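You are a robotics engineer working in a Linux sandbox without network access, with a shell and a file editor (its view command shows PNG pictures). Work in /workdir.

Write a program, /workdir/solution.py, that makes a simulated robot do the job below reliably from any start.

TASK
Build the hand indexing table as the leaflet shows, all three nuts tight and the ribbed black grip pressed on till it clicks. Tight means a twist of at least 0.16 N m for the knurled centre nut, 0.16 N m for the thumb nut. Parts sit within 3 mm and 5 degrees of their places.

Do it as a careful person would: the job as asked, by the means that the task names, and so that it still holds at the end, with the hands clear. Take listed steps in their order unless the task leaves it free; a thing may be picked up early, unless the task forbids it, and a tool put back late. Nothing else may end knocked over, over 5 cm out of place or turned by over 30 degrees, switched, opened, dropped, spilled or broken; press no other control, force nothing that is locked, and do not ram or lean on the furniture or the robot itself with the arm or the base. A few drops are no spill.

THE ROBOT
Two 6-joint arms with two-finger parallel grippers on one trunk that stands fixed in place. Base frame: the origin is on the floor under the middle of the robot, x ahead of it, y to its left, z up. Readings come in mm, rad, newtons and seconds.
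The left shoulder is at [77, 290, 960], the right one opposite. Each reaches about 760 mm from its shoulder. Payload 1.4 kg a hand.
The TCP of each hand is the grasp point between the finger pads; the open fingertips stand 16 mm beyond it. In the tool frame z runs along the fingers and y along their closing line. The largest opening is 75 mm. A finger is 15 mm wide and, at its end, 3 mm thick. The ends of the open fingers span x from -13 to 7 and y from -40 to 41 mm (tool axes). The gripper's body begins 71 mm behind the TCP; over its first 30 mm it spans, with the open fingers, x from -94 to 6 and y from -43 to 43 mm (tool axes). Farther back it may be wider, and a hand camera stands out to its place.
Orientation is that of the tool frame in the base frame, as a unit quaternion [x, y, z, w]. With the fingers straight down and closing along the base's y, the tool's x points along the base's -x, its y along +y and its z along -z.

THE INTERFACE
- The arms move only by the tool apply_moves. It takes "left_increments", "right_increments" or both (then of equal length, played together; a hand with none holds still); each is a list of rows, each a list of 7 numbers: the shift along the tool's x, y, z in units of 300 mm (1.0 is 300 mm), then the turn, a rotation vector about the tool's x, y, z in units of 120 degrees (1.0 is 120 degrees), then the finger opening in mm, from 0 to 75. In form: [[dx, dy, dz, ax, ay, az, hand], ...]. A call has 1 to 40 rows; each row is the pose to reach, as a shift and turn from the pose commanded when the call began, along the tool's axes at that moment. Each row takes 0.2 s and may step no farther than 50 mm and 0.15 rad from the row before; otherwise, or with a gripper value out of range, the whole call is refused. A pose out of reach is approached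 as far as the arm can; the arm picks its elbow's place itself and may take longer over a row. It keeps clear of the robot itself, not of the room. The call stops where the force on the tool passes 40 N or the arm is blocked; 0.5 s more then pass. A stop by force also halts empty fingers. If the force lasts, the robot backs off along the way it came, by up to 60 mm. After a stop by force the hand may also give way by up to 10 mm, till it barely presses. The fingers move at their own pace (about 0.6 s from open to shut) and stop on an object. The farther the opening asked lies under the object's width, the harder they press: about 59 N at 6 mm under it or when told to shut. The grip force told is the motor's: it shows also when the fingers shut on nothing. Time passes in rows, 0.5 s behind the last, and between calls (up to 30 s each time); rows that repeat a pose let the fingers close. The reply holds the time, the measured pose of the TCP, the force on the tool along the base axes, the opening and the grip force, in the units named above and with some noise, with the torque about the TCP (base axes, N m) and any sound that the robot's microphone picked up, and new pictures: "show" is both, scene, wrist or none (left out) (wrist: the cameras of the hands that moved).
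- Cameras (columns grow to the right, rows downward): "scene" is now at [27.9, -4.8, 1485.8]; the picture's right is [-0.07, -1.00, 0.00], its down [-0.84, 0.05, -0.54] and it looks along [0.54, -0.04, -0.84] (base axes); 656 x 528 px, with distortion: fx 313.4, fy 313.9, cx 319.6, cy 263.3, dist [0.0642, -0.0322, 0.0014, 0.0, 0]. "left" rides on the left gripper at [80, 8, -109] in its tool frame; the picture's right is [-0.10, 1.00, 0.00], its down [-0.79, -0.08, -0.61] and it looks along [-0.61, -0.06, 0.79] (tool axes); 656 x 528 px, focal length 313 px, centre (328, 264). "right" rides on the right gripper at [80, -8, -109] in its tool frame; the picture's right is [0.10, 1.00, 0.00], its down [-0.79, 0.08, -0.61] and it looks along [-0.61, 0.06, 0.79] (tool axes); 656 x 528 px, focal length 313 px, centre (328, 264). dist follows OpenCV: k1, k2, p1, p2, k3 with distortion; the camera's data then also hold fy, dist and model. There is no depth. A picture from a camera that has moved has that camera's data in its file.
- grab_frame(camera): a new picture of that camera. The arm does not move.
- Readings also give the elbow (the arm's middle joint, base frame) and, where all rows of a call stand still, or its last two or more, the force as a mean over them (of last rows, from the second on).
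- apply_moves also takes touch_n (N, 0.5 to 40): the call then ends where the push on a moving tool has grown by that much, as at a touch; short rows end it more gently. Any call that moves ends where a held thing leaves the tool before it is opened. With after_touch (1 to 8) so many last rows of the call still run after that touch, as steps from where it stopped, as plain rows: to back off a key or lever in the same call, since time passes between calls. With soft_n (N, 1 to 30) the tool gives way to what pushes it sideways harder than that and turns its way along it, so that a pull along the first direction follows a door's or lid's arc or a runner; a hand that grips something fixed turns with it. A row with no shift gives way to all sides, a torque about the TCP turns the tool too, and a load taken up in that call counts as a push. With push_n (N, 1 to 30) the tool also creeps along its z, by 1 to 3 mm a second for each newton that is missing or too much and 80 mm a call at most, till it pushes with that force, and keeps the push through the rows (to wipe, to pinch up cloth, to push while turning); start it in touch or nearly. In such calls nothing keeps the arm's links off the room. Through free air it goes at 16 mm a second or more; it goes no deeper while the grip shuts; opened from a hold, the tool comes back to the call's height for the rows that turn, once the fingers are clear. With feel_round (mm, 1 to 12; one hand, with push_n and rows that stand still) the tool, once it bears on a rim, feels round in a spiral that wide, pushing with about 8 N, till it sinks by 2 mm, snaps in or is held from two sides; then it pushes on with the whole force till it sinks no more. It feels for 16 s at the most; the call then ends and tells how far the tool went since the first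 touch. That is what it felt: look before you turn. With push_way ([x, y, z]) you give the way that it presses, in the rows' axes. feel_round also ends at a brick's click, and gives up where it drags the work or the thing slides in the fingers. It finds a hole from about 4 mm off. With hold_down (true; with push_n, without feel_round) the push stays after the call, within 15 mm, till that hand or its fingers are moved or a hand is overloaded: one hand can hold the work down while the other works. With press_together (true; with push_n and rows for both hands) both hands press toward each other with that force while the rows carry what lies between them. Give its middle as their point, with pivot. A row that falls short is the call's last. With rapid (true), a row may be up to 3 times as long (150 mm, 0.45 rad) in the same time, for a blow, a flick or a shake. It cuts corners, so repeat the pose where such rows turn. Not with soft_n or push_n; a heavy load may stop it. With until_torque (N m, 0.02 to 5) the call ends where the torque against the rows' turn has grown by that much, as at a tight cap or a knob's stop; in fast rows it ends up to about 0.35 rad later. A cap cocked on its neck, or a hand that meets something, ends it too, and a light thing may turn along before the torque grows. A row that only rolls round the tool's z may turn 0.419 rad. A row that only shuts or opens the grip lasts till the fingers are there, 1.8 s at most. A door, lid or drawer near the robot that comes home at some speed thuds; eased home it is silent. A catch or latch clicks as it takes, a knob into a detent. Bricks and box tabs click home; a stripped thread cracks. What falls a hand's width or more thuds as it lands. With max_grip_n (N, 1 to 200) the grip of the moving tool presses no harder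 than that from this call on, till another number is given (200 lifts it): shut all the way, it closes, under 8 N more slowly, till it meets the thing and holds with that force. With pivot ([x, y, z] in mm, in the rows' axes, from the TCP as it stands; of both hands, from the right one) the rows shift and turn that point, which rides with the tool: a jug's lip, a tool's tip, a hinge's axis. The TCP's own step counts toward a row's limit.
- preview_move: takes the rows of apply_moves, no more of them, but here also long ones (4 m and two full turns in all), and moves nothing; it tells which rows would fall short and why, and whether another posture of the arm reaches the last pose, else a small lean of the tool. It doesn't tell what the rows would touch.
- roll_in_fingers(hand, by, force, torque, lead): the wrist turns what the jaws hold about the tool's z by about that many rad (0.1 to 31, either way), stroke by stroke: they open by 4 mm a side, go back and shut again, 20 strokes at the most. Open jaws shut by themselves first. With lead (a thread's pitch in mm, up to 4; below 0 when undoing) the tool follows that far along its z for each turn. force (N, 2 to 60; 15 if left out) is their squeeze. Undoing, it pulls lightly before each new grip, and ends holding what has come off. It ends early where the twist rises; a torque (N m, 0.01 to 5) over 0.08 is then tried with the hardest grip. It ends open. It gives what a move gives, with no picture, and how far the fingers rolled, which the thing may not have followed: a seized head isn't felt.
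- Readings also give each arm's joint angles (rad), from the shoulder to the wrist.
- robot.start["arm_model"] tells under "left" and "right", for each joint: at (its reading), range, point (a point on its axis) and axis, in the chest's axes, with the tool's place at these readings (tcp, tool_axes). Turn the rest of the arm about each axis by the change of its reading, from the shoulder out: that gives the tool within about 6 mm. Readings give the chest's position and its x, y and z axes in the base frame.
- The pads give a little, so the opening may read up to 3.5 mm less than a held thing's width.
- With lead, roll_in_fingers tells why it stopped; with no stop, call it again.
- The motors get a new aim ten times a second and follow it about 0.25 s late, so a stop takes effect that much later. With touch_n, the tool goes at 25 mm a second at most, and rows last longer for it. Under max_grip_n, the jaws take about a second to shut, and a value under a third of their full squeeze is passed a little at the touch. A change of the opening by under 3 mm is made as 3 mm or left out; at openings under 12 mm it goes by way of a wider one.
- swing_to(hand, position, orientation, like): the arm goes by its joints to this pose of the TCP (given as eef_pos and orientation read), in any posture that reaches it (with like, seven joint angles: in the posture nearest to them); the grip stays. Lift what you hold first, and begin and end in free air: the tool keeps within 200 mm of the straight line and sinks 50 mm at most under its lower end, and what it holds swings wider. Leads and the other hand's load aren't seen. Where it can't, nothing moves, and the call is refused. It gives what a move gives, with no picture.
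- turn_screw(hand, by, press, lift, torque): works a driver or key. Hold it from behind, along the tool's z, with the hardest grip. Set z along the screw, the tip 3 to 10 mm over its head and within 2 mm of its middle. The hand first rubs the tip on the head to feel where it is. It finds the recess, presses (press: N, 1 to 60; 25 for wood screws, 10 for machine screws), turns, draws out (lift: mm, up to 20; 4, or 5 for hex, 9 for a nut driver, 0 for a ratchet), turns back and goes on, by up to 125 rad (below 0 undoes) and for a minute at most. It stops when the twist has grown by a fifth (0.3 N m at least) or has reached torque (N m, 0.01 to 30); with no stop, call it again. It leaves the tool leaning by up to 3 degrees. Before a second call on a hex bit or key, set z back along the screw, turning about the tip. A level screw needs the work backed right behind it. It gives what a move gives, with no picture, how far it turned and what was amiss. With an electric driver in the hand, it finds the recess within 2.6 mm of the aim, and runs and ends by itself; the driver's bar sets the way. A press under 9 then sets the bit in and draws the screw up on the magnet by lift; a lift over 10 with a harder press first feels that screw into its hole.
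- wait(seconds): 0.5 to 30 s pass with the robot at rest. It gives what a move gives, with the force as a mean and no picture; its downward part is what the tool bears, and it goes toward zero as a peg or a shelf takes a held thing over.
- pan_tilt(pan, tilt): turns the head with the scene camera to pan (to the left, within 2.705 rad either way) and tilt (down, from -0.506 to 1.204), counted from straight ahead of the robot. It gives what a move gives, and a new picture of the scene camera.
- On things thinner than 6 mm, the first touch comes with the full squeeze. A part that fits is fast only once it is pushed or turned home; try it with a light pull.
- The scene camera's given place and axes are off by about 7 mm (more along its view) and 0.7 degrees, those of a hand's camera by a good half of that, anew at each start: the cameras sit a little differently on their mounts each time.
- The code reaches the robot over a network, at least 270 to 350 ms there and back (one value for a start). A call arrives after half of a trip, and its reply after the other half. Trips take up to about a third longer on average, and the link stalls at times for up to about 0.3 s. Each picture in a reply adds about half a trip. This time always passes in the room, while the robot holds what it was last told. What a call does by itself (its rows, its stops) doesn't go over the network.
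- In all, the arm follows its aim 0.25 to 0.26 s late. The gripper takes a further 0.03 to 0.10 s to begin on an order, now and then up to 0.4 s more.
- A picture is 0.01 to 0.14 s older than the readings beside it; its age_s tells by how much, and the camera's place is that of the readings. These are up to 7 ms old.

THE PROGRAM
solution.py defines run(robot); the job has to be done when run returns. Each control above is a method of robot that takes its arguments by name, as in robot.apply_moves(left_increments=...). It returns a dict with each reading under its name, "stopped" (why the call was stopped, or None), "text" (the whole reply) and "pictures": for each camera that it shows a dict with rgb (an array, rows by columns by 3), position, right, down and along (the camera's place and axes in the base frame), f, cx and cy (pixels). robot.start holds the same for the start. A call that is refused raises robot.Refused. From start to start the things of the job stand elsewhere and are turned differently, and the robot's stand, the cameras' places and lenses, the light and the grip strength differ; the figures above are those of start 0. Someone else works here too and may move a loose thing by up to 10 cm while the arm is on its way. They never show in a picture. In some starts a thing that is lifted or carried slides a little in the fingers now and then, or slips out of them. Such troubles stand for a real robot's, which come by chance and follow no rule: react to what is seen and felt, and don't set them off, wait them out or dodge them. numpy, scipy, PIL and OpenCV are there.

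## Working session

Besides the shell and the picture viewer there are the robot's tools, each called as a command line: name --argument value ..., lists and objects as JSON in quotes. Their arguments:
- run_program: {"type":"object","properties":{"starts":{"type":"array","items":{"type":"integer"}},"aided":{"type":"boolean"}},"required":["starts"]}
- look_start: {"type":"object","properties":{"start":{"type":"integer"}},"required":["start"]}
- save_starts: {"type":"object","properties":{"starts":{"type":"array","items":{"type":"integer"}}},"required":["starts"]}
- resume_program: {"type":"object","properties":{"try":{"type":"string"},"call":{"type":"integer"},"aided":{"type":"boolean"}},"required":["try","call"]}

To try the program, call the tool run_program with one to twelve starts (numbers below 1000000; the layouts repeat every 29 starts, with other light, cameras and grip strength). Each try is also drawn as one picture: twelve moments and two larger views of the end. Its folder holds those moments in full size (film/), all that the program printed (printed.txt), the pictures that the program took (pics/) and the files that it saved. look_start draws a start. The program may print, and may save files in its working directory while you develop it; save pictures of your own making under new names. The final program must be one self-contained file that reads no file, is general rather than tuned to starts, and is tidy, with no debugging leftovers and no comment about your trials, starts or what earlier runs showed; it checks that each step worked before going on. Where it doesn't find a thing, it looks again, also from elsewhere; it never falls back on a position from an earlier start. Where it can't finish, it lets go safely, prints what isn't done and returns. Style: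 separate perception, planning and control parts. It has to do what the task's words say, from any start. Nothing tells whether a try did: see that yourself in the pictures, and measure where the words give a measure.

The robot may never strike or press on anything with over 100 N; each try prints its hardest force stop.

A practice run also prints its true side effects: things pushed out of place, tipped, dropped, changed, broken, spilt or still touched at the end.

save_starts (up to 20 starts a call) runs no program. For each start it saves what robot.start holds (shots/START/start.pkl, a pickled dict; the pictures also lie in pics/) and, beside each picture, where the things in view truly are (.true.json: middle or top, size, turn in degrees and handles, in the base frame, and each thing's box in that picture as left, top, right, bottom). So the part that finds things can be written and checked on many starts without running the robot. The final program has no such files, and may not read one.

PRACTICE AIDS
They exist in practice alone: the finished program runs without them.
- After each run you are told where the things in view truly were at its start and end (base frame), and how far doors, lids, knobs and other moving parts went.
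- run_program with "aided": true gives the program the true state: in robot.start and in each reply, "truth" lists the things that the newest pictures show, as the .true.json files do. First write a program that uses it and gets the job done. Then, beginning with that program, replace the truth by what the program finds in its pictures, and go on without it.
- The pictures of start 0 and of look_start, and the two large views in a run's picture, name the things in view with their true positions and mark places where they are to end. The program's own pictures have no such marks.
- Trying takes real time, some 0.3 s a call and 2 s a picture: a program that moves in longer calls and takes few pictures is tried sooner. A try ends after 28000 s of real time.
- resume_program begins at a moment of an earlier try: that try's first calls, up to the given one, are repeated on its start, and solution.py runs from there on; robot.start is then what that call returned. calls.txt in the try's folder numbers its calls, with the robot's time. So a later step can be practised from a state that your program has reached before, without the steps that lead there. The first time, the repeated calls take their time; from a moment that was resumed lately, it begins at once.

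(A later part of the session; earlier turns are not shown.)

```bash
cd /workdir; cat src/c_vision.py src/d_parts.py
```

```text
# ======================================================================================
# Perception I: one picture. Colours tell roughly where a thing is, edges tell exactly.
# A "body" is a pair of a shape and its pose; here poses are in the camera's frame.
# ======================================================================================

COLOURS = ["bench", "light", "steel", "grey", "dark", "red", "brass", "orange"]
Fit = namedtuple("Fit", "T cov support count")


def ramp(value, low, high):
    return np.clip((value - low) / (high - low), 0, 1)


def root(cov):
    values, vectors = np.linalg.eigh(cov)
    return vectors * np.sqrt(np.maximum(values, 1e-12))


class View:
    """A picture without distortion; T is the pose of its camera."""

    def __init__(self, picture):
        self.rgb, self.f = picture["rgb"], picture["f"]
        self.centre = np.array([picture["cx"], picture["cy"]]) - 0.5
        if picture.get("dist") is not None:
            given, ideal = (np.array([[self.f, 0, self.centre[0]], [0, fy, self.centre[1]], [0, 0, 1]])
                            for fy in (picture.get("fy", self.f), self.f))
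            self.rgb = cv2.undistort(self.rgb, given, np.asarray(picture["dist"], float), None, ideal)
        axes = np.c_[picture["right"], picture["down"], picture["along"]]
        self.T = pose(picture["position"], Rotation.from_matrix(axes).as_matrix())
        self.size = np.array(self.rgb.shape[1::-1])
        self.image = cv2.GaussianBlur(np.sqrt(self.rgb.astype(np.float32) / 255 + 0.02), (0, 0), 0.6)

    def project(self, points):
        return points[..., :2] / np.maximum(points[..., 2:], 1) * self.f + self.centre

    def rays(self, pixels):
        return np.concatenate([(pixels - self.centre) / self.f, np.ones(pixels.shape[:-1] + (1,))], -1)

    def shows(self, pixels, border=3):
        return ((pixels > border) & (pixels < self.size - 1 - border)).all(-1)

    @staticmethod
    def sample(image, pixels):
        pixels = pixels.astype(np.float32)
        return cv2.remap(image, pixels[..., 0], pixels[..., 1], cv2.INTER_LINEAR, borderMode=cv2.BORDER_REPLICATE)

    @cached_property
    def colours(self):
        """How well each pixel suits each of COLOURS, judged against the green bench near it."""
        r, g, b = cv2.split(np.log(cv2.GaussianBlur(self.rgb.astype(np.float32), (0, 0), 0.6) + 8))
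        tones = np.dstack([r - g, b - g, g])
        lit = g > min(np.log(50), np.median(g))
        green = lit & (r - g < np.percentile((r - g)[lit], 2) + 0.09)
        sums = cv2.GaussianBlur(np.dstack([tones, np.ones_like(g)]) * green[..., None], (0, 0), 25)
        bench = (sums[..., :3] + 0.02 * np.median(tones[green], axis=0)) / (sums[..., 3:] + 0.02)
        redness, blueness, brightness = cv2.split((tones - bench).astype(np.float32))
        red = ramp(redness + 0.6 * blueness, 0.33, 0.48)
        warm = ramp(-blueness, 0.1, 0.25) * (1 - red)
        orange = ramp(redness - 0.75 + 0.58 * np.exp(1.4 * blueness), -0.04, 0.04)
        clipped = ramp(r, np.log(240), np.log(255))
        black = ramp(-brightness, 0.55, 0.85) * (1 - red)
        neutral = ramp(redness, 0.06, 0.15) * (1 - warm) * (1 - red)
        light = neutral * ramp(brightness, -0.3, -0.05)
        dark = np.maximum(neutral * ramp(-brightness, 0.1, 0.35), black)
        glint = neutral * ramp(brightness, 0.15, 0.4)
        other = np.maximum.reduce([ramp(redness, 0.06, 0.15), warm, black])
        return np.dstack([1 - other, light, np.maximum(light, 0.4 * other * (1 - warm) * (1 - red)),
                          neutral * (0.5 + 0.5 * ramp(blueness, 0.08, 0.18)), dark, red,
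                          np.maximum(warm * (1 - 0.5 * orange), 0.5 * glint), warm * (0.5 + 0.5 * np.maximum(orange, 0.8 * clipped))])

    @cached_property
    def edge_directions(self):
        """The picture's gradient directions, as doubled angles so that both polarities count."""
        image = cv2.GaussianBlur(self.image, (0, 0), 1.0)
        gx, gy = cv2.Sobel(image, -1, 1, 0) / 8, cv2.Sobel(image, -1, 0, 1) / 8
        xx, xy, yy = (gx * gx).sum(2), (gx * gy).sum(2), (gy * gy).sum(2)
        return cv2.GaussianBlur(np.dstack([xx - yy, 2 * xy]) / (xx + yy + 0.02 ** 2)[..., None], (0, 0), 1.2)

    def cover(self, bodies, grow=2):
        """The pixels that the bodies take up."""
        mask = np.zeros(self.rgb.shape[:2], np.uint8)
        for shape, T in bodies:
            for solid in shape.solids:
                points = carry(T, solid.corners)
                if points[:, 2].max() > 20:
                    points[:, 2] = np.maximum(points[:, 2], 5)
                    cv2.fillConvexPoly(mask, cv2.convexHull(self.project(points).round().astype(np.int32)), 1)
        return cv2.dilate(mask, np.ones((2 * grow + 1,) * 2, np.uint8)) > 0


def template(view, shape, T):
    """Points on a body with the colour each should show, and points of the bench round it."""
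    outline = view.project(carry(T, shape.corners))
    step = max(0.7, np.sqrt(cv2.contourArea(cv2.convexHull(outline.astype(np.float32))) / 130),
               np.sqrt(np.prod(np.ptp(outline, axis=0)) / 1200))
    blur = round(1.6 / step)
    low, high = outline.min(0) - (blur + 2.5) * step, outline.max(0) + (blur + 3) * step
    pixels = np.stack(np.meshgrid(*(np.arange(a, b, step) for a, b in zip(low, high))), -1)
    rays, back = view.rays(pixels).reshape(-1, 3), inv(T)
    depth, solid = shape.cast(back[:3, 3], rays @ back[:3, :3].T)
    inside = np.isfinite(depth)
    away = cv2.distanceTransform((~inside).reshape(pixels.shape[:2]).astype(np.uint8), cv2.DIST_L2, 3).ravel()
    keep = inside | ((away > blur + 0.5) & (away < blur + 2.5))
    colour = np.where(inside, np.array([COLOURS.index(c) for c in shape.colours])[solid], 0)
    return (rays * np.where(inside, depth, T[2, 3])[:, None])[keep], colour[keep]


def likeness(view, points, colour, hidden):
    """How well a template, laid at each of several places, suits the picture: 0 to 1."""
    pixels = view.project(points)
    u, v = np.moveaxis(np.clip(pixels.round(), 0, view.size - 1).astype(int), -1, 0)
    seen = view.shows(pixels) & ~hidden[v, u]
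    suits = view.colours[v, u, colour] * seen
    body, bench = colour > 0, colour == 0
    share = seen[..., body].sum(-1) / max(1, body.sum())
    within = suits[..., body].sum(-1) / (seen[..., body].sum(-1) + 1)
    around = (suits[..., bench].sum(-1) + 3) / (seen[..., bench].sum(-1) + 5)
    return within * around * ramp(share, 0.1, 0.7) * (0.8 + 0.2 * share)


def search(view, shape, rest, turns, low, high, hidden, count=4):
    """The best (likeness, pose in the room) of a shape that lies as in rest, within a rectangle."""
    corners = carry(rest, shape.corners)
    extent, middle = np.ptp(corners, axis=0), (corners.min(0) + corners.max(0)) / 2
    step = np.clip(extent[:2].min() / 7, 2.5, 8)
    yaws = np.linspace(*turns, 1 + int(np.ptp(turns) * extent[:2].max() / (3 * step)))
    places = np.mgrid[low[0]:high[0]:step, low[1]:high[1]:step, 0:1].reshape(3, -1).T
    camera = inv(view.T)
    centres = carry(camera, places + middle * Z)
    pixels = view.project(centres)
    ahead = view.shows(pixels) & (centres[:, 2] > extent.max() / 2 + 30)
    places, pixels = places[ahead], pixels[ahead].astype(int)
    hint = view.colours[..., COLOURS.index(shape.colours[0])] * ~hidden
    places = places[cv2.blur(hint, (7, 7))[pixels[:, 1], pixels[:, 0]] > 0.2]
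    scores, best_yaws = np.zeros(len(places)), np.zeros(len(places))
    cells = (places[:, :2] // 80) @ [1, 1000]
    for cell in np.unique(cells):
        group = np.flatnonzero(cells == cell)
        centre = places[group].mean(0)
        shifts = (places[group] - centre) @ camera[:3, :3].T
        for yaw in yaws:
            points, colour = template(view, shape, camera @ flat(*centre, yaw) @ pose(-middle * [1, 1, 0]) @ rest)
            score = likeness(view, points + shifts[:, None], colour, hidden)
            best_yaws[group] = np.where(score > scores[group], yaw, best_yaws[group])
            scores[group] = np.maximum(score, scores[group])
            if score.max() < 0.1:
                break
    found = []
    while len(found) < count and scores.max(initial=0) > 0.15:
        k = scores.argmax()
        found.append((scores[k], flat(*places[k], best_yaws[k]) @ pose(-middle * [1, 1, 0]) @ rest))
        scores[np.linalg.norm(places - places[k], axis=1) < 0.6 * extent[:2].max()] = 0
    return found


def edge_normals(view, T, edges):
    along = unit(view.project(carry(T, edges[:, :3] + 0.05 * edges[:, 3:6])) - view.project(carry(T, edges[:, :3])))
    return np.c_[-along[:, 1], along[:, 0]]


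def visible_edges(view, shape, T, others=()):
    """A body's creases and outlines that neither it nor the other bodies hide."""
    eye, edges = inv(T)[:3, 3], shape.edges
    a, b = ((edges[:, k:k + 3] * (eye - edges[:, :3])).sum(1) > 0 for k in (6, 9))
    edges = edges[(a != b) | (a & (edges[:, 12] > 0))]
    points = carry(T, edges[:, :3])
    keep = (points[:, 2] > 20) & view.shows(view.project(points))
    edges, points = edges[keep], points[keep]
    keep = shape.cast(eye, edges[:, :3] - eye)[0] > 1 - 1 / points[:, 2]
    edges, points = edges[keep], points[keep]
    pixels, normals, depth = view.project(points), edge_normals(view, T, edges), points[:, 2:]
    keep = np.ones(len(edges), bool)
    for other, place in others:
        back = inv(place)
        for side in (-2, 2):
            rays = (view.rays(pixels + side * normals) * depth) @ back[:3, :3].T
            keep &= other.cast(back[:3, 3], rays)[0] > 1 - 1.5 / depth[:, 0]
    return edges[keep]


def edge_candidates(view, pixels, normals, reach):
    """Offsets and strengths of the four clearest picture edges across each model edge."""
    steps, along = np.arange(-reach - 1, reach + 1.01, 0.5), np.c_[normals[:, 1], -normals[:, 0]]
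    at = pixels[:, None] + steps[:, None] * normals[:, None]
    a, b, c = (view.sample(view.image, at + k * along[:, None]) for k in (-1.2, 0, 1.2))
    mean = (a + b + c) / 3
    slope = np.linalg.norm(mean[:, 2:] - mean[:, :-2], axis=2)
    sideways = np.linalg.norm(a - c, axis=2)[:, 2:-2] / 2.4
    left, peak, right = slope[:, :-2], slope[:, 1:-1], slope[:, 2:]
    strength = (peak > left) * (peak >= right) * peak ** 4
    strength /= (peak ** 2 + 0.03 ** 2) * (peak ** 2 + 4 * sideways ** 2 + 1e-9)
    offset = steps[2:-2] + 0.25 * (left - right) / np.minimum(left - 2 * peak + right, -1e-6)
    best = np.argsort(-strength, axis=1)[:, :4]
    strength = np.take_along_axis(strength, best, 1)
    return np.where(strength > 0, np.take_along_axis(offset, best, 1), 0), strength


def edge_motion(view, T, edges, normals):
    """Pixels that each edge moves across itself for a twist of the body."""
    points = carry(T, edges[:, :3])
    gain = (np.c_[normals, -(normals * points[:, :2]).sum(1) / points[:, 2]] * view.f / points[:, 2:]) @ T[:3, :3]
    return np.c_[gain, np.cross(edges[:, :3], gain)]


def slide(view, shape, T, cov, others, reach):
    """The pose moved to where its edges, slid over the picture by up to reach pixels, lie best."""
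    edges = visible_edges(view, shape, T, others)
    if len(edges) < 8:
        return T
    edges = edges[::max(1, len(edges) // 250)]
    n, spread = edge_normals(view, T, edges), root(cov)
    shifts = np.mgrid[-reach:reach + 1:1.5, -reach:reach + 1:1.5].reshape(2, -1).T
    found = view.sample(view.edge_directions, view.project(carry(T, edges[:, :3]))[:, None] + shifts)
    agreement = found[..., 0] * (n[:, :1] ** 2 - n[:, 1:] ** 2) + found[..., 1] * 2 * n[:, :1] * n[:, 1:]
    J, weight = edge_motion(view, T, edges, n) @ spread, 10 / len(edges)
    wanted = n @ shifts[agreement.mean(0).argmax()]
    return T @ from_twist(spread @ np.linalg.solve(np.eye(6) + weight * J.T @ J, weight * J.T @ wanted))


def fit_edges(view, shape, guess, cov, others=(), reaches=(8, 4, 2.5), start=None):
    """The likeliest pose of a body, given a guess with the covariance of its twist."""
    spread = root(cov)
    u = np.zeros(6) if start is None else np.linalg.solve(spread, to_twist(inv(guess) @ start))
    for reach in reaches:
        T = guess @ from_twist(spread @ u)
        edges = visible_edges(view, shape, T, others)
        if len(edges) < 12:
            return Fit(guess, cov, 0.0, 0)
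        normals = edge_normals(view, T, edges)
        offset, strength = edge_candidates(view, view.project(carry(T, edges[:, :3])), normals, reach)
        J, change = edge_motion(view, T, edges, normals) @ spread, np.zeros(6)
        for sigma in np.geomspace(reach / 2, max(0.45, reach / 8), 10):
            weight = strength * np.exp(-0.5 * ((offset - (J @ change)[:, None]) / sigma) ** 2)
            weight /= (weight.sum(1, keepdims=True) + 0.25) * sigma ** 2 * (1 + len(edges) / 150)
            information = np.eye(6) + (J.T * weight.sum(1)) @ J
            change = np.linalg.solve(information, J.T @ (weight * offset).sum(1) - u)
        u = u + change
    support = (strength * np.exp(-0.5 * ((offset - (J @ change)[:, None]) / 0.6) ** 2)).max(1).mean()
    return Fit(guess @ from_twist(spread @ u), spread @ np.linalg.solve(information, spread.T), support, len(edges))


def locate(view, shape, guess, cov, others=(), reach=12):
    """fit_edges from the guess itself and from the best slide of it; the better of the two."""
    starts = (None, slide(view, shape, guess, cov, others, reach))
    return max((fit_edges(view, shape, guess, cov, others, (6, 3.5, 2.5), start) for start in starts),
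               key=lambda fit: fit.support)


# ======================================================================================
# Models: the kinds of part, how they may lie, how they may be held and where they go
# ======================================================================================

LEANS = np.arange(-20, 51, 5)


@dataclass(eq=False)
class Grasp:
    T: np.ndarray  # the tool's pose in the part's frame
    width: float
    cost: float


def pinches(at, width, yaw=0, leans=LEANS, cost=0.0):
    """Grasps from above with the fingers' lowest point over at; with yaw 0 they close along y."""
    grasps = []
    for lean in leans:
        R = rot(-Y * lean * DEG) @ np.diag([-1.0, 1, -1])
        tip = np.array([2, 0, 6.2 * np.sign(lean)]) * np.sin(lean * DEG)
        T = flat(*at, yaw * DEG) @ pose(tip - 15.5 * R[:, 2], R)
        grasps.append(Grasp(T, width, cost + (lean / 25) ** 2))
    return grasps


def turns(axis, degrees):
    return spin(axis, np.arange(0, 360, degrees) * DEG)


@dataclass(eq=False)
class Kind:
    name: str
    shape: Shape
    weight: float  # N
    seats: list  # places in the table's frame
    grasps: list
    same: np.ndarray  # the turns after which it can be held in the same way
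    alike: np.ndarray = None  # the turns after which it may be fitted just as well
    entry: float = 0.0  # how far from its seat it first meets the table
    way: np.ndarray = field(default_factory=lambda: -Z)  # the direction in which it goes on
    rests: list = field(default_factory=lambda: [np.eye(4)])  # how it may lie on the bench, the usual way first
    yaws: tuple = (0, 0)  # the range of headings that look different
    twists: tuple = (0,)  # degrees by which a rough look may mistake its heading
    squeeze: float = 0.0  # of a nut: the grip in N with which the fingers slip on it only when it is well tight
    holder: tuple = None  # the holder's shape, both shapes together, and the part's height in it

    def __post_init__(self):
        self.alike = self.same if self.alike is None else self.alike


def both_sides(x, z):
    return [pose((x, s * PEDESTAL_Y, z)) for s in (1, -1)]


BEARING = Kind("thrust bearing", bearing_shape(), 1.6, [pose(14 * Z)], pinches((0, 0, 4), 47), turns(Z, 10), entry=79)
WHEEL = Kind("worm wheel", wheel_shape(), 4.2, [pose(31 * Z)], pinches((0, 0, 15.5), 35), turns(Z, 10), entry=62)
SHELL = Kind("half shell", shell_shape(), 0.3, both_sides(WORM_X, 20.7),
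             pinches((0, 0, 3), 22.5) + pinches((0, 0, 3), 26, 90, cost=1), turns(Z, 180),
             entry=16, yaws=(0, np.pi), twists=(0, 90))
WORM = Kind("worm shaft", Shape(worm_solids()), 1.9, [pose((WORM_X, 0, WORM_Z))],
            [g for yaw, cost in ((90, 1.5), (-90, 0)) for g in pinches((0, -68, -7), 10, yaw, LEANS[::2], cost)],
            turns(Y, 7.5), entry=8, rests=[pose(10.3 * Z)], yaws=(-np.pi, np.pi),
            holder=(Shape(cradle_solids()), Shape(worm_solids() + cradle_solids()), 20))
CLAMP = Kind("saddle clamp", clamp_shape(), 0.2, both_sides(WORM_X, 36.6),
             pinches((0, 0, 5), 48, 90) + pinches((-15, 0, 5), 14, cost=1) + pinches((15, 0, 5), 14, cost=1),
             turns(Z, 180), entry=21.5, yaws=(0, np.pi))
THUMB_NUT = Kind("thumb nut", nut_shape(12.3, 3.15, "dark"), 0.2, both_sides(WORM_X - PIN_SPACING, 53),
                 pinches((0, 0, 3.5), 24), turns(Z, 10), entry=5.2, squeeze=38)
GRIP = Kind("hand grip", Shape(grip_solids(), grip_marks()), 0.3, [pose((WORM_X, -72, WORM_Z))],
            [g for yaw in (90, -90) for g in pinches((0, -1, -8), 40, yaw, np.arange(-20, 41, 10))],
            turns(Y, 7.5), entry=14, way=Y, rests=[pose(20 * Z)], yaws=(-np.pi, np.pi),
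            holder=(Shape(stand_solids()), Shape(grip_solids() + stand_solids(), grip_marks()), 24))
PLATE = Kind("face plate", plate_shape(), 2.5, [pose(61 * Z)], pinches((0, 0, 14), 34.5), turns(Z, 10), turns(Z, 90),
             entry=32, twists=tuple(range(0, 90, 10)))
CENTRE_NUT = Kind("centre nut", nut_shape(15.85, 4.15, "orange"), 0.3, [pose(87 * Z)], pinches((0, 0, 3.5), 31),
                  turns(Z, 10), entry=6, squeeze=31)
STEPS = [BEARING, WHEEL, SHELL, WORM, CLAMP, THUMB_NUT, GRIP, PLATE, CENTRE_NUT]
```

```bash
cd /workdir; cat src/e_arm_model.py src/f_world.py
```

```text
# ======================================================================================
# Perception II: where a hand truly is, given its joints. Pictures of known things
# correct the joints' readings, their sag, the shoulder's place and the camera's mount.
# ======================================================================================

class Chain:
    """An arm's kinematics: a turning foot, three parallel joints and a two-joint wrist."""

    def __init__(self, model, chest):
        active = np.any(model["axis"], axis=1)
        self.at, self.limits = np.array(model["at"])[active], np.array(model["range"])[active]
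        self.points = carry(chest, np.array(model["point"])[active])
        self.axes = unit(np.array(model["axis"])[active] @ chest[:3, :3].T)
        self.tool = chest @ pose(model["tcp"], Rotation.from_matrix(np.transpose(model["tool_axes"])).as_matrix())
        self.wrist = self.points[5] + self.axes[5] * (self.axes[5] @ (self.points[4] - self.points[5]))
        self.crook = angle_about(self.axes[1], *np.diff(self.points[1:4], axis=0))

    def links(self, q):
        T, links = np.eye(4), []
        for k in range(6):
            T = T @ spin(self.axes[k], q[..., k] - self.at[k], self.points[k])
            links.append(T)
        return links

    def forward(self, q):
        return self.links(q)[-1] @ self.tool

    def inverse(self, T):
        """The joints for tool poses; NaN where the arm is too short."""
        (foot, shoulder, elbow, pitch), (up, n, _, _, yaw, roll) = self.points[:4], self.axes
        motion = T @ inv(self.tool)
        first = angle_about(up, self.wrist - foot, (motion @ np.r_[self.wrist, 1])[..., :3] - foot)
        motion = spin(up, -first, foot) @ motion
        R, wrist = motion[..., :3, :3], (motion @ np.r_[self.wrist, 1])[..., :3]
        new_roll = R @ roll
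        new_yaw = unit(np.cross(n, new_roll)) * np.sign(yaw @ np.cross(n, roll))
        total = angle_about(n, yaw, new_yaw)
        bend = rot(np.multiply.outer(total, n))
        fifth = angle_about(new_yaw, bend @ roll, new_roll)
        sixth = angle_about(new_roll, new_yaw, R @ yaw)
        reach = wrist - bend @ (self.wrist - pitch) - shoulder
        upper, fore = elbow - shoulder, pitch - elbow
        cosine = ((reach ** 2).sum(-1) - upper @ upper - fore @ fore) / (2 * np.sqrt((upper @ upper) * (fore @ fore)))
        third = np.arccos(np.clip(cosine, -1, 1)) - self.crook
        second = angle_about(n, upper + rot(np.multiply.outer(third, n)) @ fore, reach)
        q = self.at + np.stack([first, second, third, total - second - third, fifth, sixth], -1)
        middle = self.limits.mean(1)
        return np.where(np.abs(cosine)[..., None] < 1, middle + wrap(q - middle), np.nan)

    def slack(self, q):
        """How far the tightest joint is from its limit, or the elbow from straight; negative out of reach."""
        limit = np.minimum(q - self.limits[:, 0], self.limits[:, 1] - q).min(-1)
        stretch = 3.4 * (1 - np.cos((q[..., 2] - self.at[2] + self.crook) / 2))
        return np.nan_to_num(np.minimum(limit, stretch), nan=-1)

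    def torques(self, q, point, force, moment=(0, 0, 0)):
        """The joint torques in N m that go with a force at a point of the tool and a moment."""
        links = self.links(q)
        at = (links[5] @ self.tool @ np.r_[point, 1])[..., :3]
        return np.stack([((np.cross(at - (link @ np.r_[pivot, 1])[..., :3], force) / 1000 + moment)
                          * (link[..., :3, :3] @ axis)).sum(-1)
                         for link, pivot, axis in zip(links, self.points, self.axes)], -1)

    def wrist_load(self, q):
        """The torque that the hand's weight puts on the two wrist joints."""
        return self.torques(q, [-44, 0, -90], -Z) * [0, 0, 0, 11, 7, 0]


class Calibration:
    """A Kalman filter over one arm's errors; drift takes up what the others don't explain."""

    MOUNT, OFFSET, SAG, FOOT, DRIFT = (slice(k, k + 6) for k in range(0, 30, 6))

    def __init__(self, chain, mount):
        self.chain, self.nominal_mount = chain, mount
        self.x, self.sigma = np.zeros(30), np.zeros(30)
        self.x[self.SAG] = np.array([0, 0, 0, 0.4, 0.9, 0]) * DEG
        self.sigma[self.MOUNT] = np.r_[3, 3, 4, np.full(3, 0.3 * DEG)]
        self.sigma[self.OFFSET] = np.array([1.5, 1, 1, 3, 3, 3]) * DEG
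        self.sigma[self.SAG] = np.array([0, 0, 0, 0.25, 0.5, 0]) * DEG
        self.sigma[self.FOOT] = np.r_[20, 20, 6, np.array([1, 1, 2]) * DEG]
        self.sigma[self.DRIFT] = np.r_[0.9, 0.9, 0.6, np.full(3, 0.12 * DEG)]
        self.P, self.last = np.diag(self.sigma ** 2), chain.at

    def frame(self, x):
        foot = self.chain.points[0]
        return pose(foot + x[self.DRIFT][:3]) @ from_twist(x[self.FOOT]) @ pose(-foot)

    def joint_errors(self, q, x):
        return x[self.OFFSET] + x[self.SAG] * self.chain.wrist_load(q)

    def tool(self, q, x=None):
        """The tool's true pose in the room at these joint readings."""
        x = self.x if x is None else x
        return self.frame(x) @ self.chain.forward(q + self.joint_errors(q, x)) @ pose(R=rot(x[self.DRIFT][3:]))

    def joints(self, T):
        """The joint readings at which the tool truly has these poses."""
        q = self.chain.inverse(inv(self.frame(self.x)) @ T @ pose(R=rot(-self.x[self.DRIFT][3:])))
        return q - self.joint_errors(np.nan_to_num(q) - self.x[self.OFFSET], self.x)

    def mount(self, x=None):
        return self.nominal_mount @ from_twist((self.x if x is None else x)[self.MOUNT])

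    def camera(self, q, x=None):
        return self.tool(q, x) @ self.mount(x)

    def moved_to(self, q):
        keep = np.ones(30)
        keep[self.DRIFT] = 0.8 * np.exp(-np.abs(q - self.last).max() / (30 * DEG))
        self.x *= keep
        self.P = self.P * np.outer(keep, keep) + np.diag((1 - keep ** 2) * self.sigma ** 2)
        self.last = q

    def expect(self, seen, noise):
        """The pose seen(x) that a body should have before the camera, its covariance and gradient."""
        T, H = seen(self.x), np.zeros((6, 30))
        for k in np.flatnonzero(self.sigma):
            step = 1e-3 * self.sigma[k]
            H[:, k] = to_twist(inv(T) @ seen(self.x + step * np.eye(30)[k])) / step
        return T, H @ self.P @ H.T + noise, H

    def learn(self, expected, fit):
        T, cov, H = expected
        gain, surprise = self.P @ H.T @ np.linalg.inv(cov), to_twist(inv(T) @ fit.T)
        self.x = self.x + gain @ surprise
        if np.linalg.norm(surprise[:3]) < 12:  # a larger step is too far from linear to gain certainty from
            self.P = self.P - gain @ (cov - fit.cov) @ gain.T


# ======================================================================================
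# Perception III: what lies where on the bench, kept up to date from all three cameras
# ======================================================================================

WORK_AREA = np.array([170, -560]), np.array([850, 620])


def spread(R, shift, turn):
    """The covariance of a body's twist, from deviations along and about its parent's axes."""
    both = np.kron(np.eye(2), R)
    return both.T @ np.diag(np.r_[np.broadcast_to(shift, 3), np.broadcast_to(turn, 3) * DEG] ** 2) @ both


def model_noise(T, share):
    """What a small error in a body's size does to its pose before the camera."""
    toward = np.r_[inv(T)[:3, 3] * share, 0, 0, 0]
    return np.outer(toward, toward) + spread(np.eye(3), 0.1, 0.08)


def depth_off(T, goal, way, eye):
    """How far a body seen at T is short of goal, given that it is on the way there and that its distance from the
    eye is uncertain."""
    off, ray = (goal - T)[:3, 3], unit(T[:3, 3] - eye)
    across = ray - way * (ray @ way)
    return (off - ray * np.clip(off @ across / (across @ across + 0.03), -7, 7)) @ way


def nearest(poses, T):
    """Of several poses the one that is turned least from T."""
    return poses[np.einsum("nij,ij->n", poses[:, :3, :3], T[:3, :3]).argmax()]


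def level(T, rest):
    """The pose nearest to T in which a body lies as in rest."""
    return pose([*T[:2, 3], rest[2, 3]], rot(Z * heading(T @ inv(rest))) @ rest[:3, :3])


@dataclass(eq=False)
class Part:
    kind: Kind
    T: np.ndarray = None  # None while it is in a hand or its place isn't known
    last: np.ndarray = None  # where it was before it was lost
    rest: np.ndarray = None  # how it lies, as a pose in the room without place and heading; None where it is propped
    in_holder: bool = False
    seat: np.ndarray = None  # the pose on the table that it has been brought to
    fitted: bool = False
    mishaps: Counter = field(default_factory=Counter)  # costs for the arms and grasps that didn't work with it

    def lose(self, last):
        self.T, self.last, self.seat, self.rest = None, last, None, None

    @property
    def shape(self):
        return self.kind.holder[1] if self.in_holder else self.kind.shape


class World:
    def __init__(self):
        self.base = self.leaflet = None
        self.parts = [Part(kind) for kind in STEPS for _ in kind.seats]
        self.clutter = []

    def bodies(self, but=None):
        """All known bodies in the room; of the part left out, its holder stays."""
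        known = [(BASE, self.base), (LEAFLET, self.leaflet)] + self.clutter
        known += [(part.shape, part.T) for part in self.parts if part is not but]
        if but is not None and but.in_holder:
            known.append((but.kind.holder[0], but.T))
        return [(shape, T) for shape, T in known if T is not None]

    def open_seats(self, part):
        """The places on the table that are still to be filled by a part of this kind."""
        taken = [other.seat[:3, 3] for other in self.parts if other.kind is part.kind and other is not part
                 and other.seat is not None]
        seats = [self.base @ seat for seat in part.kind.seats]
        return [seat for seat in seats if all(np.linalg.norm(seat[:3, 3] - place) > 5 for place in taken)]

    def find_fixtures(self, view, hands):
        """Finds the base and the leaflet in a picture of the whole bench."""
        camera, on_bench = inv(view.T), pose(BENCH * Z)
        hidden = view.cover([(shape, camera @ T) for shape, T in hands])
        found = search(view, BASE, on_bench, (-0.4, 0.4), *WORK_AREA, hidden, 1)
        if not found or found[0][0] < 0.55:
            return False
        fit = locate(view, BASE, camera @ found[0][1], spread(np.eye(3), [8, 8, 0.1], [0.1, 0.1, 5]), reach=4)
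        base = level(view.T @ fit.T, on_bench)
        found = search(view, LEAFLET_FOOT, on_bench, (-0.4, 0.4), base[:2, 3] + [60, -350], base[:2, 3] + [450, 350],
                       hidden | view.cover([(BASE, fit.T)]), 1)
        if not found or fit.support < 0.25:
            return False
        fit = locate(view, LEAFLET, camera @ found[0][1], spread(np.eye(3), [8, 15, 0.1], [0.1, 0.1, 3]), reach=6)
        self.base, self.leaflet = base, level(view.T @ fit.T, on_bench)
        return True

    def survey(self, view, hands):
        """Looks over the whole bench for the parts whose place isn't known, largest first."""
        camera = inv(view.T)
        for part in sorted(self.parts, key=lambda part: -np.prod(np.ptp(part.kind.shape.corners, axis=0))):
            if part.T is not None:
                continue
            hidden = view.cover([(shape, camera @ T) for shape, T in self.bodies() + hands], 1)
            kind = part.kind
            part.in_holder = kind.holder is not None
            part.rest = pose(BENCH * Z) @ (pose(kind.holder[2] * Z) if part.in_holder else kind.rests[0])
            found = search(view, part.shape, part.rest, (-0.9, 0.9) if part.in_holder else kind.yaws, *WORK_AREA,
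                           hidden, 1)
            if found and found[0][0] > 0.4:
                part.T = found[0][1]


class Eye:
    """One picture from a hand's camera, and what it tells about the arm and the things in it."""

    def __init__(self, arm, view, world):
        self.arm, self.model, self.view, self.world, self.q = arm, arm.model, view, world, arm.q
        self.model.moved_to(self.q)

    @property
    def camera(self):
        self.view.T = self.model.camera(self.q)
        return self.view.T

    def hand(self):
        tool = inv(self.model.mount())
        return [(finger_shape(round(self.arm.width)), tool), (PALM, tool)]

    def others(self, part=None, load=True):
        """All that may hide a part, or the base when there is none, in the camera's frame."""
        camera, arm = inv(self.camera), self.arm
        bodies = [(shape, camera @ T) for shape, T in self.world.bodies(part) if part or shape is not BASE]
        if arm.load and load:
            bodies.append((arm.load.part.kind.shape, inv(self.model.mount()) @ arm.load.T))
        return self.hand() + bodies

    def see_hand(self):
        """Corrects the camera's mount by the hand's own edges."""
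        marks = hand_marks(round(self.arm.width))
        expected = self.model.expect(lambda x: inv(self.model.mount(x)), spread(np.eye(3), [0.4, 0.4, 0.7], 0.15))
        T, cov, _ = expected
        starts = [None] + [slide(self.view, marks, shifted(T, Z * z), cov, (), 24) for z in (-8, -4, 0, 4, 8)]
        fit = max((fit_edges(self.view, marks, T, cov, start=start) for start in starts), key=lambda fit: fit.support)
        if fit.support > 0.35:
            self.model.learn(expected, fit)
        return fit.support > 0.35

    def expect(self, T, shift=0, turn=0, share=0.001):
        noise = model_noise(inv(self.camera) @ T, share) + spread(T[:3, :3], shift, turn)
        return self.model.expect(lambda x: inv(self.model.camera(self.q, x)) @ T, noise)

    def see_base(self):
        """Corrects the arm's model by the base; tells whether it was seen well."""
        base, others = self.world.base, self.others()
        expected = self.expect(base)
        T, cov, _ = expected
        fits = [locate(self.view, BASE, T, cov, others)]
        if np.trace(cov[:3, :3]) > 4 ** 2:
            found = search(self.view, BASE, pose(BENCH * Z), heading(base) + np.array([-0.15, 0.15]),
                           base[:2, 3] - 90, base[:2, 3] + 70, self.view.cover(self.hand()), 1)
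            fits += [fit_edges(self.view, BASE, T, cov, self.hand(), (20, 12, 6, 3.5, 2.5), inv(self.camera) @ rough)
                     for _, rough in found]
        fit = max(fits, key=lambda fit: fit.support)
        if fit.support > 0.35 and fit.count > 120:
            self.model.learn(expected, fit)
            return True
        return False

    def likeness(self, shape, T, others):
        return likeness(self.view, *template(self.view, shape, T), self.view.cover(others))

    def see_part(self, part, radius):
        """Finds a loose part within a radius of where it was; tells whether it did."""
        if part.rest is None:
            seen = self.see_near(part, part.T)
            part.T = part.T if seen is None else seen
            return seen is not None
        kind, others = part.kind, self.others(part)
        others = [body for body in others if not (part.in_holder and body[0] is kind.holder[0])]
        centre, best = part.T[:2, 3], (0, None, None)
        yaws = heading(part.T) + np.array([-0.7, 0.7]) if part.in_holder else kind.yaws
        found = search(self.view, part.shape, part.rest, yaws, centre - radius, centre + radius,
                       self.view.cover(others), 2)
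        for rough in [part.T] + [T for score, T in found if score > 0.35]:
            for twist in kind.twists:
                expected = self.expect(spin(Z, twist * DEG, rough[:3, 3]) @ rough, [5, 5, 0.2], [0.3, 0.3, 15], 0.006)
                fit = locate(self.view, part.shape, *expected[:2], others)
                if fit.count > 40 and fit.support > 0.25:
                    quality = fit.support * self.likeness(part.shape, fit.T, others)
                    best = max(best, (quality, expected, fit), key=lambda entry: entry[0])
        quality, expected, fit = best
        if quality < 0.15:
            return False
        self.model.learn(expected, fit)
        seen = level(self.camera @ fit.T, part.rest)
        part.T = seen if kind.holder else nearest(seen @ kind.alike, part.T)
        return True

    def vacant(self, part):
        """Whether bare bench shows where a part should lie."""
        points, colour = template(self.view, part.shape, inv(self.camera) @ part.T)
        pixels = self.view.project(points[colour > 0])
        u, v = pixels[self.view.shows(pixels)].round().astype(int).T
        bench = self.view.colours[v, u, 0] * ~self.view.cover(self.others(part))[v, u]
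        return bench.sum() > 0.6 * len(pixels)

    def see_neighbours(self, part):
        """Checks the loose parts round a part; one that has gone from its place and isn't near it is lost."""
        for other in self.world.parts:
            if other is part or other.T is None or other.seat is not None or apart(other.T, part.T)[0] > 140:
                continue
            middle = carry(inv(self.camera), other.T[:3, 3])
            if middle[2] > 100 and self.view.shows(self.view.project(middle), 25) and not self.see_part(other, 12):
                if self.vacant(other) and not self.see_part(other, 120):
                    other.lose(other.T)

    def see_load(self):
        """Measures how the held part sits in the fingers; tells whether it was seen there. Its distance from the
        camera shows poorly, so half of that is taken from where it was gripped."""
        load, camera = self.arm.load, inv(self.model.mount())
        shape, others, R = load.part.kind.shape, self.others(load.part, False), load.T[:3, :3]
        firm = locate(self.view, shape, camera @ load.gripped, spread(R, [1.2, 0.5, 1.2], [0.7, 1.5, 0.7]), others)
        slid = locate(self.view, shape, camera @ load.T, spread(R, [4, 0.7, 4], [2, 8, 2]), others)
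        fit = slid if slid.support > firm.support + 0.06 else firm
        if fit.support < 0.22:
            return False
        ray = unit(fit.T[:3, 3])
        load.T = inv(camera) @ shifted(fit.T, 0.5 * ray * (ray @ (camera @ load.gripped - fit.T)[:3, 3]))
        if fit is slid:
            load.gripped = load.T
        return True

    def see_seated(self, part):
        """How far a part is short of its seat; None unless it is seen straight on the way there."""
        kind, others = part.kind, self.others(part)
        fits = [locate(self.view, kind.shape, *self.expect(shifted(part.seat, -kind.way * short),
                                                           0.5 + 2 * np.abs(kind.way), 0.7, 0.003)[:2], others)
                for short in np.arange(0, min(kind.entry, 30) + 1, 5)]
        best = max(fits, key=lambda fit: fit.support * (fit.count > 30))
        askew = locate(self.view, kind.shape, *self.expect(part.seat, 3, 5, 0.004)[:2], others)
        if best.count <= 30 or best.support < max(0.22, askew.support - 0.16):
            return None
        return depth_off(self.camera @ best.T, part.seat, kind.way, self.camera[:3, 3])

    def see_near(self, part, place):
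        """The pose in which a part is seen close to a given one, or None."""
        T, cov, _ = self.expect(place, 2, 3, 0.004)
        fit = locate(self.view, part.kind.shape, T, cov, self.others(part))
        return self.camera @ fit.T if fit.support > 0.22 and fit.count > 30 else None
```

```bash
cd /workdir; cat src/g_planning.py src/h_control.py
```

```text
# ======================================================================================
# Planning: grasps that work at both ends, places to set things down, and free paths
# ======================================================================================

Stance = namedtuple("Stance", "T back opening")  # a tool pose, the free way out of it, the fingers' opening there
Transfer = namedtuple("Transfer", "cost part arm grasp pick place goal final", defaults=[False])  # final: to a seat
SLACK = 0.035
JOINT_LEVERS = np.array([550, 550, 420, 260, 200, 110])  # mm that the hand may move for a rad of each joint
LIFTS = (0, 35, 70, 120, 180)


class Planner:
    """Plans for one arm among given bodies."""

    def __init__(self, arm, bodies):
        self.arm, self.model = arm, arm.model
        self.bodies = list(bodies) + [(PLATFORM, self.model.frame(self.model.x))]

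    def clearance(self, T, opening, load=None, also=()):
        """The least gap round the hand; load is a body in the tool's frame that rides along."""
        parts = [(finger_shape(round(opening)), T, 0), (WRIST, T, 6)]
        parts += [(load[0], T @ load[1], 0)] if load else []
        least = 15.0
        for shape, place, margin in parts:
            least = min(least, carry(place, shape.corners)[:, 2].min() - BENCH - margin)
            for other, where in self.bodies + list(also):
                if least > 0:
                    least = min(least, gap(shape, place, other, where, least + margin) - margin)
        return least

    def strain(self, T):
        """A cost for tool poses that grows near the joints' limits, infinite beyond them."""
        q = self.model.joints(T)
        slack = self.model.chain.slack(q)
        cost = 0.04 / np.maximum(slack, 0.01) + 0.05 * q[..., 5] ** 2 + 0.3 * (q[..., 4] - np.pi / 2) ** 2
        return np.where(slack > SLACK, cost, np.inf)

    def ranked(self, *stages):
        """The indices and costs of the moves whose tool poses are in reach at all stages."""
        cost = np.max([self.strain(tools) for tools in stages], axis=0)
        return [(k, cost[k]) for k in np.argsort(cost) if np.isfinite(cost[k])]

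    def stance(self, T, openings, margin, body):
        """How the hand gets in and out at a pose round a body, if one is given; None where it has no room."""
        also = [body] if body else []
        for opening in openings:
            if self.clearance(T, opening) < margin or self.clearance(T, opening, also=also) < min(margin, 0.5):
                continue
            for back in (-T[:3, 2], unit(Z - T[:3, 2]), Z):
                way = [shifted(T, back * d) for d in (8, 18, 32, 50, 70)]
                if np.isfinite(self.strain(way[-1])) and all(
                        self.clearance(P, opening, also=also) > min(margin, 1.5) for P in way):
                    return Stance(T, back, opening)
        return None

    def pick_stance(self, kind, place, grasp, T):
        openings = [min(75, grasp.width + extra) for extra in (20, 11)]
        stance = self.stance(T, openings, 2.0, (kind.shape, place))
        if stance and all(self.clearance(shifted(T, Z * d), grasp.width) > 2 for d in (12, 25)):
            return stance
        return None

    def place_stance(self, kind, goal, grasp, T, travel, turned):
        stance = self.stance(T, [grasp.width + 8, grasp.width + 5.5], 1.0, (kind.shape, goal))
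        if (stance and all(self.clearance(shifted(T, travel * s), grasp.width) > 1 for s in (0.3, 0.65, 1))
                and all(self.clearance(P, grasp.width + 8) > 2 for P in turned)):
            return stance
        return None

    def transfer(self, part, place, goals, travel, turn=0.0, limit=np.inf):
        """The cheapest way to take a part at place to one of the goals, entering along -travel and then turning it
        clockwise."""
        kind, options = part.kind, []
        turned = goals @ spin(Z, -np.arange(15, turn + 1, 15) * DEG)[:, None] if turn else np.zeros((0, *goals.shape))
        for g, grasp in enumerate(kind.grasps):
            own, tools = grasp.cost + part.mishaps[self.arm.side] + part.mishaps[g], place @ kind.same @ grasp.T
            for k, pick_cost in self.ranked(tools, shifted(tools, 25 * Z)) if own < limit else ():
                hold = kind.same[k] @ grasp.T
                for n, cost in self.ranked(goals @ hold, shifted(goals @ hold, travel), *turned[2::3] @ hold):
                    options.append((own + pick_cost + cost, g, k, n))
        picks, places = {}, {}
        for cost, g, k, n in sorted(options):
            if cost >= limit:
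                break
            grasp = kind.grasps[g]
            hold = kind.same[k] @ grasp.T
            key = (g, (goals[n] @ hold + 0.01).round(1).tobytes())
            if picks.get((g, k), True) and key not in places:
                places[key] = self.place_stance(kind, goals[n], grasp, goals[n] @ hold, travel, turned[:, n] @ hold)
            if places.get(key) and (g, k) not in picks:
                picks[g, k] = self.pick_stance(kind, place, grasp, place @ hold)
            if places.get(key) and picks[g, k]:
                return Transfer(cost, part, self.arm, grasp, picks[g, k], places[key], goals[n])
        return None

    def free(self, q_from, q_to, opening, load, margin):
        """Whether the hand keeps the margin on the joints' straight way."""
        count = 2 + int(np.abs(q_to - q_from) @ JOINT_LEVERS / 14)
        tools = self.model.tool(np.linspace(q_from, q_to, count)[1:-1]) if count > 2 else []
        return all(self.clearance(T, opening, load) > margin for T in tools)

    def raised(self, q, height):
        """The joints with the hand lifted by about height, and drawn in where reach demands it."""
        T = self.model.tool(q)
        inward = unit((self.model.chain.points[0] - T[:3, 3]) * [1, 1, 0])
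        for share in (0, 0.3, 0.6, 1):
            higher = self.model.joints(shifted(T, height * (Z + share * inward)))
            if self.model.chain.slack(higher) > 0:
                return higher
        return q - np.array([0, height / 450, 0, 0, 0, 0])

    def route(self, q_from, q_to, opening, load=None, margin=10):
        """Joint waypoints of the lowest free way between two postures, or None."""
        ends = [self.clearance(self.model.tool(q), opening, load) for q in (q_from, q_to)]
        for first, second in sorted(((a, b) for a in LIFTS for b in LIFTS), key=sum):
            a, b = self.raised(q_from, first) if first else q_from, self.raised(q_to, second) if second else q_to
            near_from, near_to = (min(margin, end - 1.5) for end in ends)
            middle = min(margin, near_from if not first else margin, near_to if not second else margin)
            if (self.free(a, b, opening, load, middle) and self.free(q_from, a, opening, load, near_from)
                    and self.free(b, q_to, opening, load, near_to)):
                return [a] * bool(first) + [b] * bool(second) + [q_to]
        return None

    def azimuth(self, point):
        outward = point - self.model.chain.points[0]
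        return np.arctan2(outward[1], outward[0])

    def outlook(self, target, distance, yaw, lean):
        """The tool pose whose camera looks at a point; yaw and lean count from the arm's own plane."""
        R = rot(Z * self.azimuth(target)) @ rot(-Y * lean * DEG) @ rot(Z * yaw * DEG) @ np.diag([-1.0, 1, -1])
        return pose(target - R @ (self.model.mount()[:3, 3] + distance * unit(np.array([-0.3, 0, 0.95]))), R)

    def stroke(self, T, centre, opening):
        """The tool poses of a long free clockwise turn about the vertical through centre, and where T is in it."""
        tools = spin(Z, np.arange(24, -25, -1) * 7.5 * DEG, centre) @ T
        strain = np.r_[np.maximum(self.strain(tools), self.strain(shifted(tools, 10 * Z))), np.inf]
        ends = [24, 24]
        while ends[1] - ends[0] < 26 and np.isfinite(strain[24]):
            side = int(strain[ends[1] + 1] < strain[ends[0] - 1])
            k = ends[side] + 2 * side - 1
            if not np.isfinite(strain[k]):
                break
            if self.clearance(tools[k], opening) < 1:
                strain[k] = np.inf
            else:
                ends[side] = k
        return tools[ends[0]:ends[1] + 1], 24 - ends[0]


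class Strategist:
    """Chooses which of some arms does a thing and how, by a detour where there is no direct way."""

    def __init__(self, world, arms):
        self.world, self.arms = world, arms

    def planners(self, part=None):
        return [Planner(arm, self.world.bodies(part)) for arm in self.arms]

    def transfer(self, part, place, goals, travel, turn=0.0, best=None):
        for planner in self.planners(part):
            best = planner.transfer(part, place, goals, travel, turn, best.cost if best else np.inf) or best
        return best

    def to_seat(self, part, place, best=None):
        kind = part.kind
        goals = np.vstack([seat @ kind.alike for seat in self.world.open_seats(part)])
        return self.transfer(part, place, goals, -kind.way * (kind.entry + 5), 90 * bool(kind.squeeze), best)

    def spots(self, part):
        """Free places on the bench for a part, the handiest first."""
        places = self.world.base[:3, 3] + np.mgrid[-190:61:20, -260:261:20, 0:1].reshape(3, -1).T
        room = np.min([shape.distance(carry(inv(T), places + 8 * Z)) for shape, T in self.world.bodies(part)], axis=0)
        room -= np.linalg.norm(part.kind.shape.corners[:, :2], axis=1).max()
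        cost = np.linalg.norm(places[:, :2] - [380, 0], axis=1) / 120 - np.minimum(room, 50) / 15
        cost[room < 15] = np.inf
        while np.isfinite(cost.min()):
            place = places[cost.argmin()]
            yield place
            cost[np.linalg.norm(places - place, axis=1) < 70] = np.inf

    def fetch(self, parts, taker=None):
        """The best way to bring one of the parts to a seat, or else to a place from which that can be done."""
        first, best = Strategist(self.world, [taker] if taker else self.arms), None
        for part in parts:
            best = first.to_seat(part, part.T, best)
        if best:
            return best._replace(final=True)
        for part in parts:
            kind = part.kind
            for spot in islice(self.spots(part), 4):
                stops = [flat(*spot, yaw) @ kind.rests[0] for yaw in np.arange(kind.yaws[0], kind.yaws[1] + 0.1, 0.52)]
                goals = [stop @ kind.same for stop in stops if self.to_seat(part, stop)]
                best = goals and first.transfer(part, part.T, np.vstack(goals), 30 * Z)
                if best:
                    return best
        return None

    def laying(self, arm):
        """A stance in which an arm can lay its load on the bench, and the part's pose there."""
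        part, grasp = arm.load.part, Grasp(inv(arm.load.T), arm.load.width, 0)
        planner = Planner(arm, self.world.bodies(part))
        for spot in self.spots(part):
            goals = pose(spot) @ turns(Z, 15) @ part.kind.rests[0]
            for n, _ in planner.ranked(goals @ grasp.T, shifted(goals @ grasp.T, 30 * Z)):
                stance = planner.stance(goals[n] @ grasp.T, [min(75, grasp.width + 12)], -3, None)
                if stance:
                    return stance, goals[n]
        return None

    def screwing(self, part):
        """The arm, grasp and tool poses of the best stroke for a nut on its stud."""
        best, centre = (-np.inf, None), part.seat[:3, 3]
        for planner in self.planners(part):
            for grasp in part.kind.grasps:
                T = flat(*(centre + Z), planner.azimuth(centre)) @ grasp.T
                if (27 - 3 * grasp.cost > best[0] and np.isfinite(planner.strain(shifted(T, 50 * Z)))
                        and planner.clearance(T, grasp.width + 10) > 1):
                    tools, _ = planner.stroke(T, centre, grasp.width + 10)
                    merit = len(tools) - 3 * grasp.cost - 2 * part.mishaps[planner.arm.side]
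                    if len(tools) > 5 and merit > best[0]:
                        best = merit, (planner.arm, grasp, tools)
        return best[1]

    def viewpoint(self, target, yaw=0, distance=210):
        """An arm and a free tool pose from which its camera looks at a point."""
        views = [(planner.strain(T) + (lean / 30) ** 2, planner, T) for planner in self.planners()
                 for lean in range(-10, 70, 10) for T in [planner.outlook(target, distance, yaw, lean)]]
        for cost, planner, T in sorted(views, key=lambda view: view[0]):
            if np.isfinite(cost) and planner.clearance(T, 75) > 10:
                return planner.arm, T
        return None


# ======================================================================================
# Control I: moving one arm. Its joints are soft and stick, so rows lead the way they go.
# ======================================================================================

ROW_UNITS = np.r_[np.full(3, 300.0), np.full(3, 120 * DEG)]
STIFFNESS = np.array([75.0, 80, 80, 10, 10, 10])  # N m for each rad that a joint is off its aim
FRICTION = np.array([0.13, 0.42, 0.38, 0.24, 0.22, 0.25]) * DEG  # how far each joint trails its aim
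DITHER = np.array([0.3, 1.0, 1.0, 0.6, 0.5, 0.7]) * DEG


class Trouble(Exception):
    """A step didn't go as planned; the message says what was seen or felt."""


class Stopped(Trouble):
    """The robot ended a move before its last row."""


class Miss(Trouble):
    """A part that is still in the hand didn't go home."""


@dataclass
class Load:
    part: Part
    T: np.ndarray  # the part's pose in the tool's frame
    gripped: np.ndarray  # the same, when the fingers closed or it last slid
    width: float


class Arm:
    def __init__(self, robot, side):
        start = robot.start
        self.robot, self.side, self.load = robot, side, None
        self.exit = None  # while the hand is close among things: a Stance whose pose is in free air
        self.chain = Chain(start["arm_model"][side], pose(start["chest position"], np.transpose(start["chest axes"])))
        self.read(start)
        self.model = Calibration(self.chain, inv(self.chain.forward(self.q)) @ View(start["pictures"][side]).T)
        self.aim, self.opening = self.q, min(75.0, self.width)

    def read(self, reply):
        self.reply = reply
        turn = Rotation.from_quat(reply[f"{self.side}_orientation"]).as_matrix()
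        self.q = self.chain.inverse(pose(reply[f"{self.side}_eef_pos"], turn))
        self.width = reply[f"{self.side}_gripper_width"]

    @property
    def T(self):
        return self.model.tool(self.q)

    def bodies(self):
        return [(finger_shape(round(self.width)), self.T), (WRIST, self.T)]

    @property
    def twist(self):
        """The torque about the vertical with which the hand turns something clockwise."""
        return self.reply[f"{self.side}_wrist_torque"][2]

    @property
    def point(self):
        """Where forces act, in the tool's frame: at the middle of the load."""
        return carry(self.load.T, np.mean(self.load.part.kind.shape.bounds, axis=0)) if self.load else 0 * Z

    def give(self, q, push=0 * Z):
        """How far beyond q the joints must aim to bear the load and to push with a force."""
        weight = self.load.part.kind.weight if self.load else 0
        return self.chain.torques(q, self.point, push + weight * Z) / STIFFNESS

    def play(self, path, opening=None, push=0 * Z, **options):
        """Runs rows of joints; opening and push are one value or one for each row."""
        if not np.isfinite(path).all():
            raise Trouble(f"the {self.side} arm doesn't reach that far")
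        aims, openings = [self.aim], [self.opening]
        for q, width in zip(np.clip(path + self.give(path, push), *self.chain.limits.T),
                            np.broadcast_to(self.opening if opening is None else opening, len(path))):
            count = 1 + int(max(np.divide(apart(*self.chain.forward(np.array([aims[-1], q]))), (45, 0.145))))
            aims += list(np.linspace(aims[-1], q, count + 1)[1:])
            openings += [width] * count
        for first in range(1, len(aims), 40):
            chunk = slice(first, first + 40)
            start = inv(self.chain.forward(self.aim))
            rows = [[*(to_twist(start @ T) / ROW_UNITS).tolist(), float(width)]
                    for T, width in zip(self.chain.forward(np.array(aims[chunk])), openings[chunk])]
            try:
                self.read(self.robot.apply_moves(**{f"{self.side}_increments": rows}, **options))
            except self.robot.Refused as refusal:
                raise Trouble(f"a move of the {self.side} arm was refused: {refusal}") from refusal
            self.aim, self.opening = aims[chunk][-1], openings[chunk][-1]
            short = [key for key in self.reply if key.startswith(f"{self.side} hand")]
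            if self.reply["stopped"] or short:
                self.aim = self.q + self.give(self.q)
                raise Stopped(f"the {self.side} arm stopped: {self.reply['stopped'] or short[0]}")

    def lead(self, path):
        """The rows that make the joints follow a path in spite of their friction."""
        path = np.vstack([self.q, path])
        stuck, rows = np.zeros(6), []
        for before, q in zip(path, path[1:]):
            stuck = np.clip(stuck + 3 * (q - before), -FRICTION, FRICTION)
            rows.append(q + stuck)
        return np.array(rows)

    def glide(self, waypoints, opening=None, step=32):
        """Goes through joint waypoints, easing in and out."""
        points = np.vstack([self.q] + list(waypoints))
        lengths = np.r_[0, np.cumsum((np.abs(np.diff(points, axis=0)) * JOINT_LEVERS).max(1) + 1e-6)]
        fine = np.array([np.interp(np.linspace(0, lengths[-1], 60), lengths, joint) for joint in points.T]).T
        tools = self.chain.forward(fine)
        steps = [max(d / step, a / 0.1) for d, a in (apart(A, B) for A, B in zip(tools, tools[1:]))]
        effort = np.r_[0, np.cumsum(steps) + 1e-9 * np.arange(1, 60)]
        count = int(effort[-1]) + 3
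        speed = np.minimum(1, np.minimum(np.arange(count) + 0.5, count - 0.5 - np.arange(count)) / 2)
        marks = np.cumsum(speed) / speed.sum() * effort[-1]
        self.play(self.lead(np.array([np.interp(marks, effort, joint) for joint in fine.T]).T), opening)

    def straight(self, T, step):
        """Joints along the straight line from here to a tool pose."""
        here = self.T
        turn, count = rotvec(here[:3, :3].T @ T[:3, :3]), int(np.ceil(max(np.divide(apart(here, T), (step, 0.05)))))
        shares = np.linspace(0, 1, max(count, 1) + 1)[1:]
        return self.model.joints(np.array([pose((1 - s) * here[:3, 3] + s * T[:3, 3], here[:3, :3] @ rot(turn * s))
                                           for s in shares]))

    def line(self, T, step=10, opening=None, **options):
        self.play(self.lead(self.straight(T, step)), opening, **options)

    def settle(self, T, opening=None):
        """Goes to a near pose and shakes the friction out; what is left is the command's own error."""
        q = self.model.joints(T)
        swings = np.repeat([1, -0.8, 0.62, -0.46, 0.32, -0.2, 0], 2)[:-1]
        self.play(np.vstack([self.straight(T, 12), q + swings[:, None] * DITHER]), opening)
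        self.aim = self.q + self.give(self.q)

    def wiggle(self, T, way, level):
        """Presses the load along a way while it circles and rocks about a pose, the more the higher the level."""
        count = np.arange(26)
        swell = np.minimum(1, np.minimum(count + 1, 25 - count) / 5)[:, None]
        u = unit(np.cross(way, X))
        circle, rock = (swell * (np.outer(np.cos(a), u) + np.outer(np.sin(a), np.cross(way, u)))
                        for a in (count * 2 * np.pi / 7, count * 2 * np.pi / -11))
        rock = 0.5 * rock + np.outer(np.sin(count * 2 * np.pi / 9), way) * swell
        centre = carry(T, self.point)
        tools = [pose(centre + 1.3 * level * c, rot(r * (0.6 + 0.5 * level) * DEG)) @ pose(-centre) @ T
                 for c, r in zip(circle, rock)]
        self.play(self.lead(self.model.joints(np.array(tools))), push=(1.5 + 0.8 * level) * way)

    def slide(self, T, push):
        """Draws the load to a pose while it pushes with a force."""
        path = np.linspace(self.q, self.model.joints(T), 4)[[0, 1, 2, 3, 3]]
        self.play(self.lead(path), push=push)

    def fingers(self, opening, **options):
        """Moves the fingers while the arm stays where it is and pushes on nothing."""
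        self.play(np.array([self.q] * 4), opening, **options)

    def view(self):
        view = View(self.robot.grab_frame(camera=self.side)["pictures"][self.side])
        self.q = self.chain.inverse(view.T @ inv(self.model.nominal_mount))
        return view
```

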